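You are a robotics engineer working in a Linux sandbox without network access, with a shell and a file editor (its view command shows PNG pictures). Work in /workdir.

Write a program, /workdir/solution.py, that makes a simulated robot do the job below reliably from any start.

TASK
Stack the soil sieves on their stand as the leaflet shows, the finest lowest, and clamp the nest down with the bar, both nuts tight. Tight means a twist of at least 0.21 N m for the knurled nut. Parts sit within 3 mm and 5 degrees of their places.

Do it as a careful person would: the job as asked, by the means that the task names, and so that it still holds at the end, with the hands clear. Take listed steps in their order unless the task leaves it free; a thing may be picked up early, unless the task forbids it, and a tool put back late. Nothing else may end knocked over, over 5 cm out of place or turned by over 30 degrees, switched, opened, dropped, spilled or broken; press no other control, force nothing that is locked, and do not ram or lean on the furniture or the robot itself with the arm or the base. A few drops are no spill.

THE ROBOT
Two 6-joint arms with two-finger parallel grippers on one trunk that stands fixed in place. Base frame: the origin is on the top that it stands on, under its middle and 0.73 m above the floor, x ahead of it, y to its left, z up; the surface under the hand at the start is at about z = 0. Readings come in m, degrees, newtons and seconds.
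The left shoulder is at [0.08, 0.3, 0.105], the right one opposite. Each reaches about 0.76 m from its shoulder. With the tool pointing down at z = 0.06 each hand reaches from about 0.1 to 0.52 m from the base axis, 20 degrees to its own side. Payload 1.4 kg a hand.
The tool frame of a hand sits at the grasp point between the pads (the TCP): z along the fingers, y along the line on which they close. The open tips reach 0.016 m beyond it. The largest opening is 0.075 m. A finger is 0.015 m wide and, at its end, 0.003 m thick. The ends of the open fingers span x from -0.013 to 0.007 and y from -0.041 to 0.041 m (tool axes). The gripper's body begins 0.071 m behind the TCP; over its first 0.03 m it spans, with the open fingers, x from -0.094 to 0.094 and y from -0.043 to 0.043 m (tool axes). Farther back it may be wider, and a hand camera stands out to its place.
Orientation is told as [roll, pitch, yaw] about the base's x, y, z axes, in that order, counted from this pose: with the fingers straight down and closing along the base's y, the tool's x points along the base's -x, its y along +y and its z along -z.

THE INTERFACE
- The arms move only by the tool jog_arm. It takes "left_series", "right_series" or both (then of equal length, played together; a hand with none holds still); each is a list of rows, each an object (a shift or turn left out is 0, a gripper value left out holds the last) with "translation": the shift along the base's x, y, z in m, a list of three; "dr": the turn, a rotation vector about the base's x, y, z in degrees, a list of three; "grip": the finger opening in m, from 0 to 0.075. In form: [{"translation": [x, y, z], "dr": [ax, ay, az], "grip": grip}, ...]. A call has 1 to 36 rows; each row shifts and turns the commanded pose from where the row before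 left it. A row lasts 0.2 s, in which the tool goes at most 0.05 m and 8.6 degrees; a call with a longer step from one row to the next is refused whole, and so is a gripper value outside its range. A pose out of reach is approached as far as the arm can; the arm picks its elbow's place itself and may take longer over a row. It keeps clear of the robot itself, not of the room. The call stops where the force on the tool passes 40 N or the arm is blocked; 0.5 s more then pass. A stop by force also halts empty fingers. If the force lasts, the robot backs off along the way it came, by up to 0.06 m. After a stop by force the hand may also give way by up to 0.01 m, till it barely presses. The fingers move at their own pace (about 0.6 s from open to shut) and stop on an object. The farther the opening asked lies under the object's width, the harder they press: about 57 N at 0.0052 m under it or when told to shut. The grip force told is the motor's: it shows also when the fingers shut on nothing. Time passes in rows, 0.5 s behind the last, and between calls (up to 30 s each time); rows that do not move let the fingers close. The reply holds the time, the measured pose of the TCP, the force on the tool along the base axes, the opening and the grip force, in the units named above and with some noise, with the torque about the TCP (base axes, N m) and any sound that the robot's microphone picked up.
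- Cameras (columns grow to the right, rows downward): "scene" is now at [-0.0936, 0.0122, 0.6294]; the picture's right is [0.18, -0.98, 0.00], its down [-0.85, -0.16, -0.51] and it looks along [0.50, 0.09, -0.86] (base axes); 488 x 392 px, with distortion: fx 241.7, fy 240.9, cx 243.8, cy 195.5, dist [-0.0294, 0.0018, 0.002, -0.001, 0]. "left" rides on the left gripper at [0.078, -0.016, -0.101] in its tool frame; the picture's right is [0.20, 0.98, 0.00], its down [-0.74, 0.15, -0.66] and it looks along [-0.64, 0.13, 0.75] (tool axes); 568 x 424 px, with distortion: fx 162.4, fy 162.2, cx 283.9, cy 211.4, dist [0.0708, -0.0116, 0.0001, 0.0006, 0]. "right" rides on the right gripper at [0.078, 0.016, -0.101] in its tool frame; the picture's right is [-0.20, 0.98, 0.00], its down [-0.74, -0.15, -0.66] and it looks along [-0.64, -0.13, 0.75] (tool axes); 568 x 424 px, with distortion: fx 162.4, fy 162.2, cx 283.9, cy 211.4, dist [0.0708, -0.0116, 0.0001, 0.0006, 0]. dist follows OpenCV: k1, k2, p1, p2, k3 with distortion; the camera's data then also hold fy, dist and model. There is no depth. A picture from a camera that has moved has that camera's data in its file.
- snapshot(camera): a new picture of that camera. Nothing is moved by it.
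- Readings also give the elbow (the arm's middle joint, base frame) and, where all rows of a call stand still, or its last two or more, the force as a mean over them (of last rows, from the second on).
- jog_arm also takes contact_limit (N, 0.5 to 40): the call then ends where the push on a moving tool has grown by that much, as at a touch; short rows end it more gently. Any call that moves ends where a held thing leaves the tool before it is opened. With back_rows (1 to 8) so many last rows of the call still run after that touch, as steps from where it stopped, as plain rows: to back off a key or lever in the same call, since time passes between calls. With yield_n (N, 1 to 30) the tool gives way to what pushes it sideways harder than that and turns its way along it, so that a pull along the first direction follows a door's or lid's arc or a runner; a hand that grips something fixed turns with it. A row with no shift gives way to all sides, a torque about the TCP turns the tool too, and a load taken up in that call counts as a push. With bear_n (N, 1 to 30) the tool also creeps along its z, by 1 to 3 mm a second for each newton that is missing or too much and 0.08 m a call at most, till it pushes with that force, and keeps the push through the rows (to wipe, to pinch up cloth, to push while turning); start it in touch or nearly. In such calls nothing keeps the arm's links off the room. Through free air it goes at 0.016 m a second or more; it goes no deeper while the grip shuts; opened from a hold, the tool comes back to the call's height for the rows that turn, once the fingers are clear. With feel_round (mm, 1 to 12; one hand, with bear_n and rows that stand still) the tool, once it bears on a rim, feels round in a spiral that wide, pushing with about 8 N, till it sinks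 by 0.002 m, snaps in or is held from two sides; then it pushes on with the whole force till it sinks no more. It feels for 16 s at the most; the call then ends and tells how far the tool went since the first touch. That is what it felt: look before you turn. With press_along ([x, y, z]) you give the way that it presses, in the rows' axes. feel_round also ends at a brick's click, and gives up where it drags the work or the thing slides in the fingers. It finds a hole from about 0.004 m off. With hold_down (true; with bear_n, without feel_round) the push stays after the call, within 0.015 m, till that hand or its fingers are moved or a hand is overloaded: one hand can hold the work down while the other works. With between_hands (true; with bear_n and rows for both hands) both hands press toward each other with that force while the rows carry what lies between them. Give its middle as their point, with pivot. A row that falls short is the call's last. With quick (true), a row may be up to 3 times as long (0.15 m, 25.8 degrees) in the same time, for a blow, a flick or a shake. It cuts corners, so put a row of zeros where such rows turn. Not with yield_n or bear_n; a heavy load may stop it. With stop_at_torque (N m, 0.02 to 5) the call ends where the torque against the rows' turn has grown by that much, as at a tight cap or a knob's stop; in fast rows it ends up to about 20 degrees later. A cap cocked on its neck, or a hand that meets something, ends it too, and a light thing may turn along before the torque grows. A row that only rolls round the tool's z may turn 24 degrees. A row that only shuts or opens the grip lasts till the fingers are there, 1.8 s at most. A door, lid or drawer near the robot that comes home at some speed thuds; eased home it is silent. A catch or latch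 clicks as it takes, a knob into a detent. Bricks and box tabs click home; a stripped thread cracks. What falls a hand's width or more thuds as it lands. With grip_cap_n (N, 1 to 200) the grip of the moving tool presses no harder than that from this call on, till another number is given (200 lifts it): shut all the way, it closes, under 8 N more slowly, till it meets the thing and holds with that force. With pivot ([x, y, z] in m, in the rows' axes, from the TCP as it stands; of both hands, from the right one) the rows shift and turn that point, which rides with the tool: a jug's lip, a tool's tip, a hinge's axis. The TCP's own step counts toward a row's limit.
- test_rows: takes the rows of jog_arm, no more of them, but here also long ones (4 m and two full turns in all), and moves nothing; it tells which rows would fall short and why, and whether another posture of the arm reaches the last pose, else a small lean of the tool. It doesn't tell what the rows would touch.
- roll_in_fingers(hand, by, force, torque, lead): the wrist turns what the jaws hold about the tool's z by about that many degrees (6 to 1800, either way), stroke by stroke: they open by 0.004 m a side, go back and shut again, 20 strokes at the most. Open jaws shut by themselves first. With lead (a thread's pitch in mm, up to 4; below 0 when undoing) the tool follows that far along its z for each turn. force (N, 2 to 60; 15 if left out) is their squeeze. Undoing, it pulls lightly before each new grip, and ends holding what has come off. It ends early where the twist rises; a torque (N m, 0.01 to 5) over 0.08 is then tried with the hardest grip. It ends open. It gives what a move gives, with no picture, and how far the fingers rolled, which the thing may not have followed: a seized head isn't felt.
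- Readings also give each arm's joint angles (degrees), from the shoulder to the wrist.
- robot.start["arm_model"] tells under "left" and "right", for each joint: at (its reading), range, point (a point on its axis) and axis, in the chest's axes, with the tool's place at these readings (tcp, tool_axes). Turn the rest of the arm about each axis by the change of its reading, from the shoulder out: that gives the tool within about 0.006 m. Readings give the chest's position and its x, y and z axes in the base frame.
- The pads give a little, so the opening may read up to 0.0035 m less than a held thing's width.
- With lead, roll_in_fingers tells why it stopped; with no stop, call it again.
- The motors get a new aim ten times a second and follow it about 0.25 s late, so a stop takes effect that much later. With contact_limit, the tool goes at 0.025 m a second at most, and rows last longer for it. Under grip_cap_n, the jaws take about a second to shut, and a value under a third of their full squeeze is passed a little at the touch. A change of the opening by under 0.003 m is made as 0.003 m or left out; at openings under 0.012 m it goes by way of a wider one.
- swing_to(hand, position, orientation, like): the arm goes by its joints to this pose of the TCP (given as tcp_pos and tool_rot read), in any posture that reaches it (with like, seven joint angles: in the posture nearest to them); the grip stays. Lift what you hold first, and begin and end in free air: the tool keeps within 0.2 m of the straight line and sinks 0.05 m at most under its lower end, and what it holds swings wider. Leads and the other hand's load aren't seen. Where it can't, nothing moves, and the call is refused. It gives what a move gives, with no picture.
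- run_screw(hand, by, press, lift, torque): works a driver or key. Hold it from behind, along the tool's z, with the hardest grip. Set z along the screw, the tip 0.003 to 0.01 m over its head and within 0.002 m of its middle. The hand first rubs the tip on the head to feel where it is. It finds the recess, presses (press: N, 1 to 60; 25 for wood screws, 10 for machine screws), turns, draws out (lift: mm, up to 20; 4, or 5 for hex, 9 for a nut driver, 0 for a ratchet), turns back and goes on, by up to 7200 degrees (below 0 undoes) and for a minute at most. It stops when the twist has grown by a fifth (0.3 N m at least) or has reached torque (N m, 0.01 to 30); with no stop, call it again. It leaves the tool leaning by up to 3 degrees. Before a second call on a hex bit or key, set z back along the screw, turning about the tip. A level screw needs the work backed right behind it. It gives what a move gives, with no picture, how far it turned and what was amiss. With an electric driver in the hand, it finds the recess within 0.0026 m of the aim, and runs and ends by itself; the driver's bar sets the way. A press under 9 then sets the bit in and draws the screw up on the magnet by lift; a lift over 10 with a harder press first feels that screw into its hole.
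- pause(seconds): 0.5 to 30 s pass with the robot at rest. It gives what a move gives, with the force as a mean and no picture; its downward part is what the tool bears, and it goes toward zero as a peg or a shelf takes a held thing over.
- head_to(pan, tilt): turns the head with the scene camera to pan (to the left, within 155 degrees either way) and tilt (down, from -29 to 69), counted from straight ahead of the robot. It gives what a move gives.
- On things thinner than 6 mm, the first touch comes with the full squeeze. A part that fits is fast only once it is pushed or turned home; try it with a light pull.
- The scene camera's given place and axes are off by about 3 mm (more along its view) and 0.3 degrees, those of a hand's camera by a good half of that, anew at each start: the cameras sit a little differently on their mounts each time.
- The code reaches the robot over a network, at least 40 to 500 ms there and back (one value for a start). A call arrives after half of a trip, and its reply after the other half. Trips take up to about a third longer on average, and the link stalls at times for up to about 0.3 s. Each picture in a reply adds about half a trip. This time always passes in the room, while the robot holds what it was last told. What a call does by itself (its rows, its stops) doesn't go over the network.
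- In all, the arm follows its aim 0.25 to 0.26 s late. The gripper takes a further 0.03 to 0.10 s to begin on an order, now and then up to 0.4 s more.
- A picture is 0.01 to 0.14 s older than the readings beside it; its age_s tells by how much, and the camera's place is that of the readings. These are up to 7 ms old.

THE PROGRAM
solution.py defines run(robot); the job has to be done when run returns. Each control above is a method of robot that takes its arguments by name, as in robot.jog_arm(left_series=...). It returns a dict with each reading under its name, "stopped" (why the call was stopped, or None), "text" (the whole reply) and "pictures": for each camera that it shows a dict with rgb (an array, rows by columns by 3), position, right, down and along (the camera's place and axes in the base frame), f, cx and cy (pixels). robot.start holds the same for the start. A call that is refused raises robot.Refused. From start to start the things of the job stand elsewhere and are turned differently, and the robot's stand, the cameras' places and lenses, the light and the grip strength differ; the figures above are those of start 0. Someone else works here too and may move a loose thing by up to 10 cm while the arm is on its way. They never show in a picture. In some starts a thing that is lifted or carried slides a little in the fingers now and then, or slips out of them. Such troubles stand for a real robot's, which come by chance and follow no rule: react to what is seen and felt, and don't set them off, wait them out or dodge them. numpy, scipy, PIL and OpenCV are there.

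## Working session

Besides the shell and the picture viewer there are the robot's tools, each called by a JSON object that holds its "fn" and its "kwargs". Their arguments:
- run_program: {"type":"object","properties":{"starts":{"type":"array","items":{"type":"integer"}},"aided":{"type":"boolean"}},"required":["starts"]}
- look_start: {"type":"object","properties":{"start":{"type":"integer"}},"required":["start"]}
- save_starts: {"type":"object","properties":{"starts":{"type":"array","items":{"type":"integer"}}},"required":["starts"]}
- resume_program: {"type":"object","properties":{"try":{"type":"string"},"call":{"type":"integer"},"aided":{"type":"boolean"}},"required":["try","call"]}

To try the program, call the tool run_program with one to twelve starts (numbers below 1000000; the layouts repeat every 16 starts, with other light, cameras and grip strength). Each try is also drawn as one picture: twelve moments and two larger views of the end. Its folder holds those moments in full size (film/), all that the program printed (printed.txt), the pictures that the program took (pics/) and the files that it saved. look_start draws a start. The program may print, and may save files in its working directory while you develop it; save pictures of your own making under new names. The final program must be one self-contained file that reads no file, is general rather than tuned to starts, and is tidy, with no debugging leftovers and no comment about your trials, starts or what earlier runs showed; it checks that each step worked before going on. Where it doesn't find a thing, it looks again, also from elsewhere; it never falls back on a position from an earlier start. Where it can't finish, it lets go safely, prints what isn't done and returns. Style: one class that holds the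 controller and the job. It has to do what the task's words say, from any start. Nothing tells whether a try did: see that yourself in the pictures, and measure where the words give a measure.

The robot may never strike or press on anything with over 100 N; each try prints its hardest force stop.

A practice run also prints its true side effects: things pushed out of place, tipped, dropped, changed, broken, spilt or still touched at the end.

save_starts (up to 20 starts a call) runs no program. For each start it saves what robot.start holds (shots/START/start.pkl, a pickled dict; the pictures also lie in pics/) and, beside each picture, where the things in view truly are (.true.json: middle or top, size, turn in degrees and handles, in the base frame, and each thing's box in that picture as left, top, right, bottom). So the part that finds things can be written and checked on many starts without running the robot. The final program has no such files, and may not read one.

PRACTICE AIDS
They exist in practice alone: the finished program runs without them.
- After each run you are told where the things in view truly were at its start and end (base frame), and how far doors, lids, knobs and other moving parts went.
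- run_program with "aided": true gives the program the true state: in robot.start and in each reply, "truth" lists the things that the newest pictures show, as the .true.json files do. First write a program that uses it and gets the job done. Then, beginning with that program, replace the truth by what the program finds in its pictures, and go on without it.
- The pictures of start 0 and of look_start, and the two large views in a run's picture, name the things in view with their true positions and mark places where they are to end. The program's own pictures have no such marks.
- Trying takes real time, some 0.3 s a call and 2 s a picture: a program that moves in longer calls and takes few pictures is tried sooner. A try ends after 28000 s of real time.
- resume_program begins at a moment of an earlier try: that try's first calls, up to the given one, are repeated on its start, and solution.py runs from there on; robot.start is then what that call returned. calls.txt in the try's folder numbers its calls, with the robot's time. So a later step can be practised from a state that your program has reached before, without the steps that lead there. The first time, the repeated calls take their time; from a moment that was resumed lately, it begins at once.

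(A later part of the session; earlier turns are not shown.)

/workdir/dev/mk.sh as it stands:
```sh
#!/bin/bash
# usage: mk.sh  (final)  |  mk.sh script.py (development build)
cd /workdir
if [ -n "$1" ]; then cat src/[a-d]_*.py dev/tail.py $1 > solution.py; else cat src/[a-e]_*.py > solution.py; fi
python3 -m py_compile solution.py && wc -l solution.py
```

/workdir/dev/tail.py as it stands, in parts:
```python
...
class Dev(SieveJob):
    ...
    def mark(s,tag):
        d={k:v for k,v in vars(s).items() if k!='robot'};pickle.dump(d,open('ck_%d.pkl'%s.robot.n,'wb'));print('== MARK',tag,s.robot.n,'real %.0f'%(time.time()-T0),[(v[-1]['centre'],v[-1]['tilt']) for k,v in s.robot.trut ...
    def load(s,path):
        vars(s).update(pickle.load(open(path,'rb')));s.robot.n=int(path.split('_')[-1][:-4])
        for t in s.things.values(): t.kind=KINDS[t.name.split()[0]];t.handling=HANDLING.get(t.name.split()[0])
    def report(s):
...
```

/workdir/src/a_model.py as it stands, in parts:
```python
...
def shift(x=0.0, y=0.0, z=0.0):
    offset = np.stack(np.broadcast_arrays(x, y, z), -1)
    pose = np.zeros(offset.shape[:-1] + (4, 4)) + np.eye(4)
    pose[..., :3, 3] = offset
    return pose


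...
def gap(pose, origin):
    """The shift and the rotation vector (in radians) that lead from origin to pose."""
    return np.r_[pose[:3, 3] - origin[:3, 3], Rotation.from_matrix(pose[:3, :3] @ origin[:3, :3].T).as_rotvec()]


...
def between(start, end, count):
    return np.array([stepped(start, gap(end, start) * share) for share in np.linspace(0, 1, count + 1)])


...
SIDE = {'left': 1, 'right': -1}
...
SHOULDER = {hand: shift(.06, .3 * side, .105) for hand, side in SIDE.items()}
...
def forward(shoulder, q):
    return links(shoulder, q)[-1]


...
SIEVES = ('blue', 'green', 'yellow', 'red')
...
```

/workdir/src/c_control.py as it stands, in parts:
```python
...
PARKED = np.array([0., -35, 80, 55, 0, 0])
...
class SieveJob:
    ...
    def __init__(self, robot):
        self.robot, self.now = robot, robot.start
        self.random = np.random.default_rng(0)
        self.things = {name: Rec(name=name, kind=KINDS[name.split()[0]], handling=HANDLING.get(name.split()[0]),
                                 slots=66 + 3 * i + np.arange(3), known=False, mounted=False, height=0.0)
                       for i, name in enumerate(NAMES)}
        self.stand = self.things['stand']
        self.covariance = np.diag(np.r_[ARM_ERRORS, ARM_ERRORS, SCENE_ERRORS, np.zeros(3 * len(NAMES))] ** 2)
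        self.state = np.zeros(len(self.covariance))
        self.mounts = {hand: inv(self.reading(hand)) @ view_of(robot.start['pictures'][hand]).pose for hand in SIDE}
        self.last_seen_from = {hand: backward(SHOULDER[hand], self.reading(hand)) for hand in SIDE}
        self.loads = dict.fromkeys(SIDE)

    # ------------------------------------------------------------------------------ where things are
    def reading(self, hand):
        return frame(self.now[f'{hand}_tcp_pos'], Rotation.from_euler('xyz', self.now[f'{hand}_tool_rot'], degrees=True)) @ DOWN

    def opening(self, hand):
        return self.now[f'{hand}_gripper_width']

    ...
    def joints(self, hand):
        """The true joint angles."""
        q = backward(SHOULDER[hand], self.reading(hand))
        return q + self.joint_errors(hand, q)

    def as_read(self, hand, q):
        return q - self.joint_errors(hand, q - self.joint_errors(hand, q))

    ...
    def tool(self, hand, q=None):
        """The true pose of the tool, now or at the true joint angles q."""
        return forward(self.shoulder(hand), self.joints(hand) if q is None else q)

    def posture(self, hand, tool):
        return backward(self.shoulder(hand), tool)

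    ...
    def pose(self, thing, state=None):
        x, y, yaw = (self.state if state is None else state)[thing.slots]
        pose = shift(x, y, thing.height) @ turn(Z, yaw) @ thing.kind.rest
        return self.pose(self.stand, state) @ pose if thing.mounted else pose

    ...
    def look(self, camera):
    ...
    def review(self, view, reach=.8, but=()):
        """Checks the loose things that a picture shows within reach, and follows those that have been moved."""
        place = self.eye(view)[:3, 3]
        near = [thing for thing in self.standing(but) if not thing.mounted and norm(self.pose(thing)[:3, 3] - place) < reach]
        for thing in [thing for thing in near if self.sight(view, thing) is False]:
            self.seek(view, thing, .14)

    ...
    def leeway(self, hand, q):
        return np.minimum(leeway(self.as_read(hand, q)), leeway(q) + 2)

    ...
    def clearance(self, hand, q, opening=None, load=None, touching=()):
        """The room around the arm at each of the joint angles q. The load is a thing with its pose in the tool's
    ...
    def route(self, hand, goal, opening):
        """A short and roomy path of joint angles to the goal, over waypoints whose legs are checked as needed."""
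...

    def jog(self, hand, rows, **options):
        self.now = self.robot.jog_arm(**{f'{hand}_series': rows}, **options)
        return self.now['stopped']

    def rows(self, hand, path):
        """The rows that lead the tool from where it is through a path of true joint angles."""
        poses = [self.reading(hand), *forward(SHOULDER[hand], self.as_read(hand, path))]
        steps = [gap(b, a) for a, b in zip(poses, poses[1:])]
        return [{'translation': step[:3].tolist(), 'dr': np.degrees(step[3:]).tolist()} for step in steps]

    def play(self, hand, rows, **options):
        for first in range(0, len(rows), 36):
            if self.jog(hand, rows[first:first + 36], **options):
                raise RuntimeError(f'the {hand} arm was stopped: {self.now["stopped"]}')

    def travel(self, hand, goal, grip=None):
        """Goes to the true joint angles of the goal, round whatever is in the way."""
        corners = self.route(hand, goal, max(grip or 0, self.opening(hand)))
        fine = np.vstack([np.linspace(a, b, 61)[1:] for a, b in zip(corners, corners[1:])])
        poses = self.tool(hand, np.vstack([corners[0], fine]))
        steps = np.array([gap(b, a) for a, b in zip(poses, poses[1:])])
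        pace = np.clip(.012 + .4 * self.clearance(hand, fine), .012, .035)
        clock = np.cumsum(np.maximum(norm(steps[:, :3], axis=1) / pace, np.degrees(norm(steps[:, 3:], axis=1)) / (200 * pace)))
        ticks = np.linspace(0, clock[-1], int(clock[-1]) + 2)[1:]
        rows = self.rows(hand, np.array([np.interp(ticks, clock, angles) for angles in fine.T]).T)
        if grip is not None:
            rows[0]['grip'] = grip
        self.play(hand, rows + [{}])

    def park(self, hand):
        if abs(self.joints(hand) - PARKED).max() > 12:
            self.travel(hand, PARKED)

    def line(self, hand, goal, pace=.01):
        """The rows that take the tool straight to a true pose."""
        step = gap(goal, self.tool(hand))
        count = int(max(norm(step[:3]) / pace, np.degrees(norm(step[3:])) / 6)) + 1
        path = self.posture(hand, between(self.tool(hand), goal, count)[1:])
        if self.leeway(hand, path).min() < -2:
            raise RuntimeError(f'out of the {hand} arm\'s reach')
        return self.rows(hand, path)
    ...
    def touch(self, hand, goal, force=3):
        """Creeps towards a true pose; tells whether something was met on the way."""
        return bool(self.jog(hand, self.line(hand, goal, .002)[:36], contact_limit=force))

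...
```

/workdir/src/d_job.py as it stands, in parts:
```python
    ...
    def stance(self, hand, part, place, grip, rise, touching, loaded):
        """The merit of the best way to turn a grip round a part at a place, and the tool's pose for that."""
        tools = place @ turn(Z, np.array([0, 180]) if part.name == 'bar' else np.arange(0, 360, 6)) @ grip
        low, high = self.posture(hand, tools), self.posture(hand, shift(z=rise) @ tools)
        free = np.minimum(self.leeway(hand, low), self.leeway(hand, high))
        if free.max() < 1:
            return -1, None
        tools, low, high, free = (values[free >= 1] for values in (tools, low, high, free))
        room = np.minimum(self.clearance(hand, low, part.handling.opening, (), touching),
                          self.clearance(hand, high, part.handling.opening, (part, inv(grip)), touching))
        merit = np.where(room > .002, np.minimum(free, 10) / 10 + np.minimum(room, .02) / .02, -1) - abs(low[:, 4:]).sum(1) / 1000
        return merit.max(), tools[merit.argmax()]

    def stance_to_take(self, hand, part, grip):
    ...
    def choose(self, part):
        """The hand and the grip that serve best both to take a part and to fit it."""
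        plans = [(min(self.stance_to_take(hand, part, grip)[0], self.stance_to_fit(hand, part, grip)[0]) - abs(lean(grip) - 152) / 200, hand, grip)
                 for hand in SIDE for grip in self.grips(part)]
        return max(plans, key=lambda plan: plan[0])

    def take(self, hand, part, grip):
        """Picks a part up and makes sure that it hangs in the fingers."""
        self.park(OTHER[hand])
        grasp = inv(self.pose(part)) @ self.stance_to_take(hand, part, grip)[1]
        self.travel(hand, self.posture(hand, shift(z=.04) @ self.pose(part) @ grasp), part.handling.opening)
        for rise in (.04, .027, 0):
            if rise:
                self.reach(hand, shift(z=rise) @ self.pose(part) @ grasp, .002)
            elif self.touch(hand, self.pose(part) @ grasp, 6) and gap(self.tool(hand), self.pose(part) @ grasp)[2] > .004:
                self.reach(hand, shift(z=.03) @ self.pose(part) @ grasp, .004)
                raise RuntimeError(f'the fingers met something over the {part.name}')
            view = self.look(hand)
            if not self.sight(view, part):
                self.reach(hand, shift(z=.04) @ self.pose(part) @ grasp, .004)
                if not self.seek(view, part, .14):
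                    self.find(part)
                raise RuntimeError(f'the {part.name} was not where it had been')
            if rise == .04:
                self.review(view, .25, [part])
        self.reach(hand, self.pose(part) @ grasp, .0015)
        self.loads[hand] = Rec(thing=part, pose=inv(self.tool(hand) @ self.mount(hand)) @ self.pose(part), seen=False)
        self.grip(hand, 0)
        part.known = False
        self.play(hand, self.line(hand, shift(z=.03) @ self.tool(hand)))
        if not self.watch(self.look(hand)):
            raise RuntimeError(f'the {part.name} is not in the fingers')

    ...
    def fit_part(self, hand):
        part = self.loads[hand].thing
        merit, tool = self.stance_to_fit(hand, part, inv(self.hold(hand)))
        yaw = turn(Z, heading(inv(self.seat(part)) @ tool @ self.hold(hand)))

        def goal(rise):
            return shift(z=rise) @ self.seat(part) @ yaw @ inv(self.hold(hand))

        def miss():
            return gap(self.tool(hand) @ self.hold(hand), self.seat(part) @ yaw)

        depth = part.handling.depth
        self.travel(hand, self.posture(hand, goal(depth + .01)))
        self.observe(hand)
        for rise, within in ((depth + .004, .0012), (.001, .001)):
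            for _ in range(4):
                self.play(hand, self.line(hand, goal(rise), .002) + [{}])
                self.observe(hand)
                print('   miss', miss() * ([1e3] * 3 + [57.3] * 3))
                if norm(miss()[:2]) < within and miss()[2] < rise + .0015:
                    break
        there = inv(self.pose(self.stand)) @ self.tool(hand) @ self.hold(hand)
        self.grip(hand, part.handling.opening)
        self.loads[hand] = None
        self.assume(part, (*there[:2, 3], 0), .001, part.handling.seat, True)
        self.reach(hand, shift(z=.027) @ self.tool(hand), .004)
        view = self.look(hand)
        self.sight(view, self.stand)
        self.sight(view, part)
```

{"fn": "resume_program", "kwargs": {"try": "012_start6", "call": 58, "aided": true}}

```text
start 6: the program ran to its end; ended at 153 s after 26 calls; force stops 0; side effects: none; picture: runs/018_start6/film.png
truly, at the start (base frame, m): sieve stand middle [0.39, -0.018, 0.096], turned 90.0 degrees; sieve pan middle [0.437, -0.53, 0.015], turned -44.0 degrees; blue sieve middle [0.219, 0.348, 0.018], turned -92.0 degrees; green sieve middle [0.228, -0.372, 0.018], turned 120.0 degrees; yellow sieve middle [0.391, 0.159, 0.018], turned -87.0 degrees; red sieve middle [0.273, -0.199, 0.018], turned -73.0 degrees; sieve lid middle [0.251, 0.214, 0.017], turned -168.0 degrees; clamp bar middle [0.47, 0.364, 0.008], turned 87.0 degrees; knurled nut middle [0.499, -0.35, 0.01], turned -76.0 degrees; knurled nut middle [0.434, -0.36, 0.01], turned 94.0 degrees; sieve leaflet middle [0.624, -0.056, 0.133], turned -90.0 degrees; soil bag packet middle [0.64, -0.5, 0.025], turned -86.0 degrees
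truly, at the end (base frame, m): sieve stand middle [0.39, -0.018, 0.096], turned 90.0 degrees; sieve pan middle [0.39, -0.017, 0.033], turned 53.0 degrees; blue sieve middle [0.391, -0.016, 0.059], turned 155.0 degrees; green sieve middle [0.218, -0.431, 0.018], turned 118.0 degrees; yellow sieve middle [0.391, 0.159, 0.018], turned -87.0 degrees; red sieve middle [0.273, -0.199, 0.018], turned -73.0 degrees; sieve lid middle [0.251, 0.214, 0.017], turned -168.0 degrees; clamp bar middle [0.47, 0.364, 0.008], turned 87.0 degrees; knurled nut middle [0.499, -0.35, 0.01], turned -76.0 degrees; knurled nut middle [0.434, -0.36, 0.01], turned 94.0 degrees; soil bag packet middle [0.64, -0.5, 0.025], turned -86.0 degrees
Traceback (most recent call last):
  File "solution.py", line 1114, in run
    try: script(j,p)
         ~~~~~~^^^^^
  File "solution.py", line 1124, in script
    m,h,g=j.choose(t);j.take(h,t,g);j.fit_part(h);j.mark(n)
                      ~~~~~~^^^^^^^
  File "solution.py", line 1014, in take
    raise RuntimeError(f'the {part.name} was not where it had been')
RuntimeError: the green was not where it had been

real 45 s, 84 calls
```

```bash
cd /workdir; head -48 runs/018_start6/out.txt | cut -c1-200 | tail -38
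```

```text
  @65 l sight blue True sc 0.70 ev 233 su 0.8 d [ 0.3  0.5 -0.3  0.2  0.1  0.2] [0.2168 0.3469 0.    ]
  #66 jog_ l 1 t124.6 [0.2394, 0.3035, 0.0306] F [2.4, 1.6, 0.6] T [-0.03, 0.05, -0.03] w 0.0028 54.7   
  #67 jog_ l 4 t126.0 [0.241, 0.3036, 0.0597] F [-2.7, 2.3, -3.3] T [-0.01, -0.08, -0.03] w 0.0028 54.0   
  @68 l watch blue True sc 0.74 ev 218 su 2.6 d [-0.1  0.3 -1.8 -0.6  1.1  0.4] [10.7 49.1 29.4] lean 0.8
  route left 5 0.6s room 0.010
  #69 jog_ l 24 t132.5 [0.3426, -0.0132, 0.091] F [0.4, 0.0, 0.2] T [0.04, 0.02, 0.05] w 0.0028 53.9   
  @70 l watch blue True sc 0.68 ev 211 su 0.2 d [-0.1  0.2 -0.  -0.  -0.  -0. ] [10.7 49.1 29.4] lean 0.6
  @70 l sight stand True sc 0.64 ev 308 su 1.3 d [ 0.9  0.3 -0.8  0.1 -0.2 -0.1] [ 0.388  -0.0196 89.9277]
  #71 jog_ l 6 t134.8 [0.3432, -0.0168, 0.0828] F [-0.3, 0.2, 1.0] T [0.03, 0.04, 0.04] w 0.0028 53.4   
  @72 l watch blue True sc 0.69 ev 211 su 0.4 d [-0.1  0.2 -0.  -0.1 -0.  -0. ] [10.4 49.  29.7] lean 0.2
  @72 l sight stand True sc 0.67 ev 312 su 1.5 d [-0.3  0.5  0.3  0.2 -0.3 -0.2] [ 0.388  -0.0196 89.9165]
   miss [-1.0968 -0.129  10.8186 -0.0011 -0.2338  0.2285]
  #73 jog_ l 6 t137.2 [0.3443, -0.0178, 0.0722] F [-0.3, 0.5, 1.6] T [0.01, 0.08, 0.0] w 0.0028 54.1   
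  @74 l watch blue True sc 0.74 ev 200 su 0.9 d [-0.   0.1 -0.4 -0.2 -0.  -0. ] [10.4 48.8 29.9] lean 0.1
  @74 l sight stand True sc 0.63 ev 359 su 1.1 d [ 0.4  0.  -0.9  0.   0.1 -0.1] [ 0.388  -0.0196 89.923 ]
   miss [-0.1649 -1.7291 -0.0273 -0.1533  0.0177 -0.0643]
  #75 jog_ l 2 t138.7 [0.345, -0.017, 0.0721] F [-0.1, -1.8, 1.3] T [0.1, 0.02, 0.01] w 0.0028 53.6   
  @76 l watch blue True sc 0.75 ev 199 su 0.8 d [-0.1  0.2 -0.  -0.1 -0.   0. ] [10.4 48.9 29.9] lean 0.2
  @76 l sight stand True sc 0.65 ev 361 su 2.9 d [ 1.1  0.4 -0.9 -0.1  0.2 -0.1] [ 0.388  -0.0196 89.9344]
   miss [-0.0029 -1.3256 -0.2986 -0.1327 -0.0323 -0.1103]
  #77 jog_ l 2 t140.2 [0.3457, -0.0163, 0.0724] F [0.6, -1.5, -0.9] T [0.02, -0.01, 0.01] w 0.0028 53.7   
  @78 l watch blue True sc 0.72 ev 199 su 0.5 d [-0.1  0.2 -0.  -0.1 -0.   0. ] [10.4 48.9 30. ] lean 0.2
  @78 l sight stand True sc 0.65 ev 380 su 0.5 d [ 0.3  0.4 -0.3 -0.1  0.   0. ] [ 0.388  -0.0196 89.9366]
   miss [ 0.5376 -0.7562 -0.1334 -0.203  -0.0147 -0.125 ]
  #79 jog_ l 1 t141.7 [0.3457, -0.0162, 0.0735] F [-1.2, -0.4, -1.6] T [-0.03, -0.01, 0.01] w 0.0258 0.0   
  #80 jog_ l 3 t142.9 [0.3468, -0.0171, 0.0999] F [-1.0, 0.3, -2.6] T [-0.02, -0.01, 0.01] w 0.0258 0.0   
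  @81 l sight stand True sc 0.66 ev 631 su 0.7 d [ 0.1 -0.1 -0.3 -0.2  0.1  0.2] [ 0.388  -0.0196 89.9394]
  @81 l sight blue True sc 0.67 ev 238 su 1.1 d [-0.1  0.  -1.4 -0.   0.   0. ] [ 0.0009 -0.0011  0.    ]
== MARK blue 81 real 37 [([0.39, -0.018, 0.096], 0), ([0.391, -0.016, 0.059], 0)]
  route left 4 0.2s room 0.010
  #82 jog_ l 19 t148.2 [0.284, 0.3029, 0.4537] F [0.9, -0.2, 2.9] T [0.07, 0.08, -0.03] w 0.0258 0.0   
CHOOSE green 1.94 right tilt 28 [-0.005   0.0488  0.031 ] 1.1s
  route right 3 0.2s room 0.022
  #83 jog_ r 13 t152.8 [0.247, -0.3316, 0.0777] F [-1.2, -0.1, 0.3] T [0.0, 0.05, 0.04] w 0.026 0.0   
  @84 r sight green False sc 0.02 ev 228 su 0.6 d [-0.1  1.3  0.7 -0.2  0.  -0. ] [ 0.2267 -0.3749  0.    ]
  @84 r sight green True sc 0.70 ev 203 su 0.3 d [-1.3  0.8 -0.3 -0.2 -0.  -0. ] [ 0.2162 -0.4351  0.    ]
Traceback (most recent call last):
  File "solution.py", line 1114, in run
```

```bash
cd /workdir; cat > dev/s1.py <<'E'
def script(j,p):
    j.load('/workdir/runs/018_start6/ck_81.pkl')
    for n in (*SIEVES[1:],'lid'):
        t=j.things[n]
        for k in range(3):
            try:
                for h in SIDE: j.park(h)
                m,h,g=j.choose(t);j.take(h,t,g);break
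            except RuntimeError as e: print('ERR',e)
        j.fit_part(h);j.mark(n)
    for h in SIDE: j.park(h)
    j.review(j.look('scene'));j.mark('bar')
E
dev/mk.sh dev/s1.py
```

```text
1130 solution.py
```

{"fn": "resume_program", "kwargs": {"try": "018_start6", "call": 81, "aided": true}}

```text
start 6: the program ran to its end; ended at 236 s after 47 calls; force stops 0; side effects: none; picture: runs/019_start6/film.png
truly, at the start (base frame, m): sieve stand middle [0.39, -0.018, 0.096], turned 90.0 degrees; sieve pan middle [0.437, -0.53, 0.015], turned -44.0 degrees; blue sieve middle [0.219, 0.348, 0.018], turned -92.0 degrees; green sieve middle [0.228, -0.372, 0.018], turned 120.0 degrees; yellow sieve middle [0.391, 0.159, 0.018], turned -87.0 degrees; red sieve middle [0.273, -0.199, 0.018], turned -73.0 degrees; sieve lid middle [0.251, 0.214, 0.017], turned -168.0 degrees; clamp bar middle [0.47, 0.364, 0.008], turned 87.0 degrees; knurled nut middle [0.499, -0.35, 0.01], turned -76.0 degrees; knurled nut middle [0.434, -0.36, 0.01], turned 94.0 degrees; sieve leaflet middle [0.624, -0.056, 0.133], turned -90.0 degrees; soil bag packet middle [0.64, -0.5, 0.025], turned -86.0 degrees
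truly, at the end (base frame, m): sieve stand middle [0.39, -0.018, 0.096], turned 90.0 degrees; sieve pan middle [0.39, -0.017, 0.033], turned 53.0 degrees; blue sieve middle [0.391, -0.017, 0.059], turned 155.0 degrees; green sieve middle [0.39, -0.017, 0.087], turned -129.0 degrees; yellow sieve middle [0.391, 0.159, 0.018], turned -87.0 degrees; red sieve middle [0.273, -0.199, 0.018], turned -73.0 degrees; sieve lid middle [0.251, 0.214, 0.017], turned -168.0 degrees; clamp bar middle [0.47, 0.364, 0.008], turned 87.0 degrees; knurled nut middle [0.499, -0.35, 0.01], turned -76.0 degrees; knurled nut middle [0.434, -0.36, 0.01], turned 94.0 degrees; sieve leaflet middle [0.624, -0.056, 0.133], turned -90.0 degrees
Traceback (most recent call last):
  File "solution.py", line 1114, in run
    try: script(j,p)
         ~~~~~~^^^^^
  File "solution.py", line 1128, in script
    j.fit_part(h);j.mark(n)
    ~~~~~~~~~~^^^
  File "solution.py", line 1034, in fit_part
    part = self.loads[hand].thing
           ^^^^^^^^^^^^^^^^^^^^^^
AttributeError: 'NoneType' object has no attribute 'thing'

real 77 s, 128 calls
```

```bash
cd /workdir; cat runs/019_start6/out.txt | cut -c1-200 | head -85
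```

```text
  route left 4 0.2s room 0.010
  #82 jog_ l 19 t147.7 [0.2839, 0.3039, 0.4531] F [-0.2, -0.9, 1.6] T [0.05, 0.06, -0.01] w 0.0258 0.0   
CHOOSE green 1.94 right tilt 28 [-0.005   0.0488  0.031 ] 1.1s
  route right 3 0.2s room 0.022
  #83 jog_ r 13 t152.3 [0.2465, -0.3308, 0.078] F [0.8, 0.3, 1.3] T [0.02, 0.07, 0.01] w 0.026 0.0   
  @84 r sight green False sc 0.02 ev 229 su 0.2 d [-0.6 -0.4 -0.8  0.  -0.  -0. ] [ 0.2267 -0.3749  0.    ]
  @84 r sight green True sc 0.71 ev 203 su 0.4 d [-1.7  0.9  0.  -0.2 -0.  -0.1] [ 0.2162 -0.4355  0.    ]
ERR the green was not where it had been
  route right 2 0.1s room 0.031
  #85 jog_ r 13 t156.5 [0.2911, -0.3108, 0.4663] F [0.8, 0.3, -3.2] T [0.02, -0.04, -0.01] w 0.026 0.1   
CHOOSE green 1.94 right tilt 32 [-0.005   0.0488  0.031 ] 1.2s
  route right 3 0.2s room 0.022
  #86 jog_ r 14 t161.3 [0.2407, -0.4004, 0.0778] F [1.8, -1.2, 1.2] T [0.04, 0.04, 0.02] w 0.026 0.0   
  @87 r sight green True sc 0.66 ev 232 su 0.5 d [ 0.7  0.4 -0.5 -0.2  0.  -0. ] [ 0.2162 -0.4351  0.    ]
  #88 jog_ r 2 t162.7 [0.2422, -0.4007, 0.0659] F [-0.4, 0.1, 0.9] T [0.02, 0.09, 0.06] w 0.026 0.1   
  @89 r sight green True sc 0.65 ev 243 su 0.5 d [ 0.5 -0.1 -0.2 -0.2  0.  -0. ] [ 0.2164 -0.435   0.    ]
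  #90 jog_ r 14 t166.4 [0.2418, -0.3989, 0.0381] F [-1.2, -0.9, 2.0] T [0.06, 0.06, 0.06] w 0.026 0.1   {'contact_limit': 6}
  @91 r sight green True sc 0.71 ev 228 su 1.1 d [ 0.7  0.4 -0.8 -0.  -0.  -0.1] [ 0.2163 -0.4346  0.    ]
  #92 jog_ r 1 t167.7 [0.2411, -0.3987, 0.0376] F [1.0, -1.4, 0.2] T [0.06, 0.0, -0.01] w 0.003 54.2   
  #93 jog_ r 4 t169.2 [0.2419, -0.3988, 0.0663] F [0.1, -0.2, -3.7] T [0.03, -0.1, -0.02] w 0.003 53.5   
  @94 r watch green True sc 0.83 ev 217 su 2.3 d [-0.7  0.7 -1.9 -0.4 -1.1 -0.4] [ 12.1 -49.4  27.2] lean 0.8
  route right 6 0.8s room 0.010
  #95 jog_ r 28 t176.6 [0.3432, 0.0021, 0.1285] F [0.8, -0.3, 1.1] T [-0.02, 0.06, -0.04] w 0.003 54.1   
  @96 r watch green True sc 0.64 ev 205 su 0.2 d [-0.   0.1 -0.1 -0.1 -0.  -0. ] [ 12.1 -49.4  27.2] lean 0.4
  @96 r sight stand True sc 0.65 ev 388 su 0.7 d [ 0.1 -0.7  0.3  0.2  0.   0.3] [ 0.388  -0.0196 89.9536]
  #97 jog_ r 6 t179.0 [0.345, 0.0064, 0.1199] F [-1.5, -1.8, -0.9] T [-0.04, 0.05, -0.05] w 0.003 54.4   
  @98 r watch green True sc 0.66 ev 204 su 0.4 d [-0.   0.1 -0.1 -0.1 -0.  -0. ] [ 12.2 -49.4  27.2] lean 0.1
  @98 r sight stand True sc 0.66 ev 412 su 4.3 d [1.5 0.2 1.  0.2 0.3 0.1] [ 0.3881 -0.0196 89.9819]
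   miss [ 0.7581 -0.3305 10.5597 -0.1958 -0.0066 -0.2799]
  #99 jog_ r 6 t181.3 [0.3441, 0.0064, 0.1098] F [2.6, 3.3, 0.5] T [-0.02, 0.02, -0.03] w 0.003 53.6   
  @100 r watch green True sc 0.66 ev 193 su 0.4 d [-0.   0.1  0.  -0.1  0.  -0. ] [ 12.2 -49.3  27.1] lean 0.1
  @100 r sight stand True sc 0.71 ev 392 su 0.2 d [ 0.3  0.1  0.1 -0.   0.  -0.1] [ 0.3881 -0.0196 89.9857]
   miss [ 0.0558 -0.4107  0.473  -0.1079 -0.0991 -0.0536]
  #101 jog_ r 1 t182.9 [0.3442, 0.0064, 0.1099] F [1.6, 1.5, 0.1] T [-0.03, 0.03, -0.04] w 0.026 0.1   
  #102 jog_ r 3 t184.1 [0.3465, 0.0077, 0.1364] F [-0.4, -0.7, -2.0] T [0.01, -0.05, 0.0] w 0.026 0.1   
  @103 r sight stand True sc 0.63 ev 602 su 1.6 d [ 0.   0.1  0.6 -0.2  0.3 -0.4] [ 0.3881 -0.0196 89.9934]
  @103 r sight green True sc 0.65 ev 235 su 0.4 d [ 0.8 -0.2 -0.4  0.  -0.  -0.1] [ 0.0005 -0.0004  0.    ]
== MARK green 103 real 39 [([0.39, -0.018, 0.096], 0), ([0.39, -0.017, 0.087], 0)]
  route right 3 0.2s room 0.008
  #104 jog_ r 18 t189.2 [0.2863, -0.3083, 0.4703] F [1.0, 1.9, -2.7] T [-0.01, -0.05, -0.01] w 0.026 0.2   
CHOOSE yellow 1.99 right tilt 28 [-0.005   0.0488  0.031 ] 1.3s
  route right 3 0.1s room 0.022
  #105 jog_ r 22 t195.7 [0.3447, 0.1924, 0.0894] F [2.9, 4.4, 1.6] T [-0.06, 0.01, -0.01] w 0.026 0.1   
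  #106 jog_ r 1 t196.5 [0.3427, 0.1978, 0.088] F [-3.7, -7.4, -2.6] T [0.0, -0.04, 0.0] w 0.026 0.2   
  @107 r sight yellow True sc 0.72 ev 238 su 1.8 d [ 1.8 -0.8  0.6  0.1  0.1  0.1] [0.3893 0.1575 0.    ]
  @107 r sight stand True sc 0.79 ev 57 su 7.4 d [ 2.3 -0.5  0.2 -0.6  0.1  0.2] [ 0.3881 -0.0195 90.1071]
  @107 r sight lid True sc 0.84 ev 122 su 1.3 d [-0.1 -1.  -0.1 -0.2  0.1  0. ] [0.2483 0.2119 0.    ]
  #108 jog_ r 2 t198.1 [0.3418, 0.1962, 0.0709] F [4.8, 7.3, 1.1] T [-0.06, 0.01, -0.02] w 0.026 0.0   
  #109 jog_ r 1 t198.9 [0.3419, 0.1988, 0.076] F [0.4, 0.8, -0.9] T [0.04, -0.02, 0.0] w 0.026 0.0   
  @110 r sight yellow True sc 0.72 ev 242 su 1.4 d [-0.4  1.   0.6  0.  -0.1 -0.1] [0.3896 0.1574 0.    ]
  #111 jog_ r 14 t200.3 [0.3426, 0.1988, 0.075] F [-1.8, -3.4, -1.1] T [0.01, 0.0, 0.01] w 0.026 0.1 stopped in row 2 (right hand): the force on the tool changed by as muc  {'contact_limit': 6}
ERR the fingers met something over the yellow
  route right 4 0.2s room 0.009
  #112 jog_ r 26 t206.4 [0.287, -0.3093, 0.4702] F [0.1, -0.4, 0.1] T [0.03, 0.0, 0.01] w 0.026 0.0   
CHOOSE yellow 1.99 right tilt 28 [-0.005   0.0488  0.031 ] 1.3s
  route right 3 0.1s room 0.020
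  #113 jog_ r 25 t213.6 [0.3456, 0.1975, 0.0869] F [2.9, 4.8, 1.0] T [-0.07, 0.0, -0.06] w 0.026 0.0   
  #114 jog_ r 1 t214.5 [0.3428, 0.1978, 0.0874] F [5.5, 7.8, 1.8] T [-0.09, 0.01, -0.01] w 0.026 0.0   
  @115 r sight yellow True sc 0.76 ev 237 su 1.1 d [ 0.7  0.7 -0.2  0.2  0.   0.1] [0.3896 0.1574 0.    ]
  @115 r sight stand True sc 0.80 ev 60 su 4.4 d [ 1.4  0.1  0.3 -0.6  0.2  0.1] [ 0.3881 -0.0194 90.1017]
  @115 r sight lid True sc 0.84 ev 125 su 0.4 d [ 0.1 -0.5 -0.  -0.1  0.   0.1] [0.2483 0.2117 0.    ]
  #116 jog_ r 2 t216.0 [0.3421, 0.1967, 0.0758] F [4.5, 9.9, 1.0] T [-0.08, 0.0, -0.01] w 0.026 0.1   
  @117 r sight yellow True sc 0.73 ev 240 su 1.2 d [-0.6  0.5  0.2  0.2 -0.   0. ] [0.3897 0.1573 0.    ]
  #118 jog_ r 14 t217.5 [0.3415, 0.1961, 0.0728] F [4.6, 8.7, 1.8] T [-0.05, 0.02, 0.01] w 0.026 0.1 stopped in row 3 (right hand): the force on the tool changed by as muc  {'contact_limit': 6}
  #119 jog_ r 1 t218.3 [0.3427, 0.2, 0.0826] F [-3.3, -8.1, -2.8] T [0.03, -0.04, -0.01] w 0.026 0.0   
  #120 jog_ r 1 t219.3 [0.3413, 0.196, 0.0758] F [4.2, 7.7, 0.8] T [-0.03, 0.0, -0.07] w 0.026 0.0   
ERR the fingers met something over the yellow
  route right 4 0.3s room 0.009
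  #121 jog_ r 25 t225.3 [0.2879, -0.3094, 0.4697] F [-1.1, 1.5, -0.8] T [-0.02, 0.05, -0.01] w 0.026 0.1   
CHOOSE yellow 1.99 right tilt 28 [-0.005   0.0488  0.031 ] 1.3s
  route right 4 0.3s room 0.022
  #122 jog_ r 21 t231.8 [0.3454, 0.1979, 0.0925] F [-3.7, -7.2, -2.6] T [0.06, -0.02, 0.0] w 0.026 0.0   
  #123 jog_ r 1 t232.6 [0.342, 0.1975, 0.088] F [-4.0, -8.5, -1.8] T [0.04, -0.01, 0.03] w 0.026 0.0   
  @124 r sight yellow True sc 0.73 ev 238 su 1.0 d [ 0.1 -0.8  0.2  0.3 -0.  -0. ] [0.3897 0.1573 0.    ]
  @124 r sight stand True sc 0.79 ev 59 su 3.8 d [ 1.3 -0.   0.4 -0.5  0.1  0.1] [ 0.388  -0.0193 90.1064]
  @124 r sight lid True sc 0.85 ev 123 su 1.1 d [-0.2 -0.7  0.6 -0.   0.   0. ] [0.2483 0.2116 0.    ]
  #125 jog_ r 2 t234.1 [0.3406, 0.1949, 0.071] F [4.2, 7.4, 1.3] T [-0.03, 0.03, 0.04] w 0.026 0.1   
  #126 jog_ r 1 t234.9 [0.3427, 0.1978, 0.0762] F [-1.3, -3.1, -0.5] T [0.02, 0.02, 0.01] w 0.026 0.1   
  @127 r sight yellow True sc 0.72 ev 241 su 0.7 d [-0.4  0.6  0.2  0.1 -0.   0. ] [0.3897 0.1572 0.    ]
  #128 jog_ r 14 t236.4 [0.3425, 0.1988, 0.0759] F [-1.6, -2.8, -1.2] T [0.03, -0.02, 0.02] w 0.026 0.2 stopped in row 3 (right hand): the force on the tool changed by as muc  {'contact_limit': 6}
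ERR the fingers met something over the yellow
Traceback (most recent call last):
  File "solution.py", line 1114, in run
    try: script(j,p)
         ~~~~~~^^^^^
```

```bash
cd /workdir; python3 - <<'E'
s=open('src/c_control.py').read()
a=s.index("    def jog(self, hand, rows, **options):")
s=s[:a]+'''    def jog(self, hand, rows, **options):
        """Plays rows, and tells why they were stopped, if they were."""
        for first in range(0, len(rows), 36):
            self.now = self.robot.jog_arm(**{f'{hand}_series': rows[first:first + 36]}, **options)
            why = self.now['stopped'] or next((text for key, text in self.now.items() if 'out of reach' in key), None)
            if why:
                self.aims[hand] = self.reading(hand)
                return why
        return None

    def follow(self, hand, path, grip=None, **options):
        """Leads the tool through a path of true joint angles. Half of what the soft joints left undone of the
        last move is made up for; the rest is friction, which comes and goes."""
        poses = [between(self.reading(hand), self.aims[hand], 2)[1], *forward(SHOULDER[hand], self.as_read(hand, path))]
        steps = [gap(b, a) for a, b in zip(poses, poses[1:])]
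        rows = [{'translation': step[:3].tolist(), 'dr': np.degrees(step[3:]).tolist()} for step in steps]
        if grip is not None:
            rows[0]['grip'] = grip
        self.aims[hand] = poses[-1]
        return self.jog(hand, rows + [{}], **options)

    def travel(self, hand, goal, grip=None):
        """Goes to the true joint angles of the goal, round whatever is in the way."""
        corners = self.route(hand, goal, max(grip or 0, self.opening(hand)))
        fine = np.vstack([np.linspace(a, b, 61)[1:] for a, b in zip(corners, corners[1:])])
        poses = self.tool(hand, np.vstack([corners[0], fine]))
        steps = np.array([gap(b, a) for a, b in zip(poses, poses[1:])])
        pace = np.clip(.012 + .4 * self.clearance(hand, fine), .012, .035)
        clock = np.cumsum(np.maximum(norm(steps[:, :3], axis=1) / pace, np.degrees(norm(steps[:, 3:], axis=1)) / (200 * pace)))
        ticks = np.linspace(0, clock[-1], int(clock[-1]) + 2)[1:]
        if why := self.follow(hand, np.array([np.interp(ticks, clock, angles) for angles in fine.T]).T, grip):
            raise RuntimeError(f'the {hand} arm was stopped: {why}')

    def park(self, hand):
        if abs(self.joints(hand) - PARKED).max() > 12:
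            self.travel(hand, PARKED)

    def move(self, hand, goal, pace=.008, **options):
        """Takes the tool straight to a true pose, and tells why it was stopped, if it was."""
        step = gap(goal, self.tool(hand))
        count = int(max(norm(step[:3]) / pace, np.degrees(norm(step[3:])) / 5)) + 1
        path = self.posture(hand, between(self.tool(hand), goal, count)[1:])
        if self.leeway(hand, path).min() < -2:
            raise RuntimeError(f'the place is out of the {hand} arm\\'s reach')
        return self.follow(hand, path, **options)

    def reach(self, hand, goal, within):
        """Moves to a true pose, again if it takes that to get there."""
        for _ in range(3):
            miss = gap(goal, self.tool(hand))
            if max(norm(miss[:3]), .06 * norm(miss[3:])) > within and (why := self.move(hand, goal)):
                raise RuntimeError(f'the {hand} arm was stopped: {why}')

    def grip(self, hand, opening, **options):
        self.jog(hand, [{'grip': float(opening)}], **options)
'''
s=s.replace("        self.loads = dict.fromkeys(SIDE)\n","        self.aims = {hand: self.reading(hand) for hand in SIDE}\n        self.loads = dict.fromkeys(SIDE)\n")
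open('src/c_control.py','w').write(s)
s=open('src/d_job.py').read()
s=s.replace("elif self.touch(hand, self.pose(part) @ grasp, 6) and","elif self.move(hand, self.pose(part) @ grasp, .003, contact_limit=20) and")
s=s.replace("self.play(hand, self.line(hand, shift(z=.03) @ self.tool(hand)))","self.move(hand, shift(z=.03) @ self.tool(hand))")
s=s.replace("self.play(hand, self.line(hand, goal(rise), .002) + [{}])","self.move(hand, goal(rise), .002)")
s=s.replace("- abs(low[:, 4:]).sum(1) / 1000\n","- abs(low[:, 4:]).sum(1) / 1000\n        merit -= np.maximum(75 - low[:, 2], 0) / 150\n")
open('src/d_job.py','w').write(s)
s=open('dev/tail.py').read()
s=s.replace("        for t in s.things.values(): t.kind","        if 'aims' not in vars(s): s.aims={h:s.reading(h) for h in SIDE}\n        for t in s.things.values(): t.kind")
open('dev/tail.py','w').write(s)
E
sed -i 's#018_start6/ck_81#019_start6/ck_103#; s#SIEVES\[1:\]#SIEVES[2:]#' dev/s1.py; dev/mk.sh dev/s1.py
```

```text
1131 solution.py
```

{"fn": "resume_program", "kwargs": {"try": "019_start6", "call": 103, "aided": true}}

```text
start 6: the program ran to its end; ended at 291 s after 71 calls; force stops 0; side effects: none; picture: runs/020_start6/film.png
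truly, at the start (base frame, m): sieve stand middle [0.39, -0.018, 0.096], turned 90.0 degrees; sieve pan middle [0.437, -0.53, 0.015], turned -44.0 degrees; blue sieve middle [0.219, 0.348, 0.018], turned -92.0 degrees; green sieve middle [0.228, -0.372, 0.018], turned 120.0 degrees; yellow sieve middle [0.391, 0.159, 0.018], turned -87.0 degrees; red sieve middle [0.273, -0.199, 0.018], turned -73.0 degrees; sieve lid middle [0.251, 0.214, 0.017], turned -168.0 degrees; clamp bar middle [0.47, 0.364, 0.008], turned 87.0 degrees; knurled nut middle [0.499, -0.35, 0.01], turned -76.0 degrees; knurled nut middle [0.434, -0.36, 0.01], turned 94.0 degrees; sieve leaflet middle [0.624, -0.056, 0.133], turned -90.0 degrees; soil bag packet middle [0.64, -0.5, 0.025], turned -86.0 degrees
truly, at the end (base frame, m): sieve stand middle [0.39, -0.018, 0.096], turned 90.0 degrees; sieve pan middle [0.39, -0.017, 0.033], turned 53.0 degrees; blue sieve middle [0.391, -0.016, 0.059], turned 155.0 degrees; green sieve middle [0.39, -0.017, 0.087], turned -129.0 degrees; yellow sieve middle [0.391, -0.016, 0.115], turned -85.0 degrees; red sieve middle [0.39, -0.015, 0.143], turned -63.0 degrees; sieve lid middle [0.391, -0.015, 0.17], turned 162.0 degrees; clamp bar middle [0.47, 0.364, 0.008], turned 87.0 degrees; knurled nut middle [0.499, -0.35, 0.01], turned -76.0 degrees; knurled nut middle [0.434, -0.36, 0.01], turned 94.0 degrees
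real 116 s, 174 calls
```

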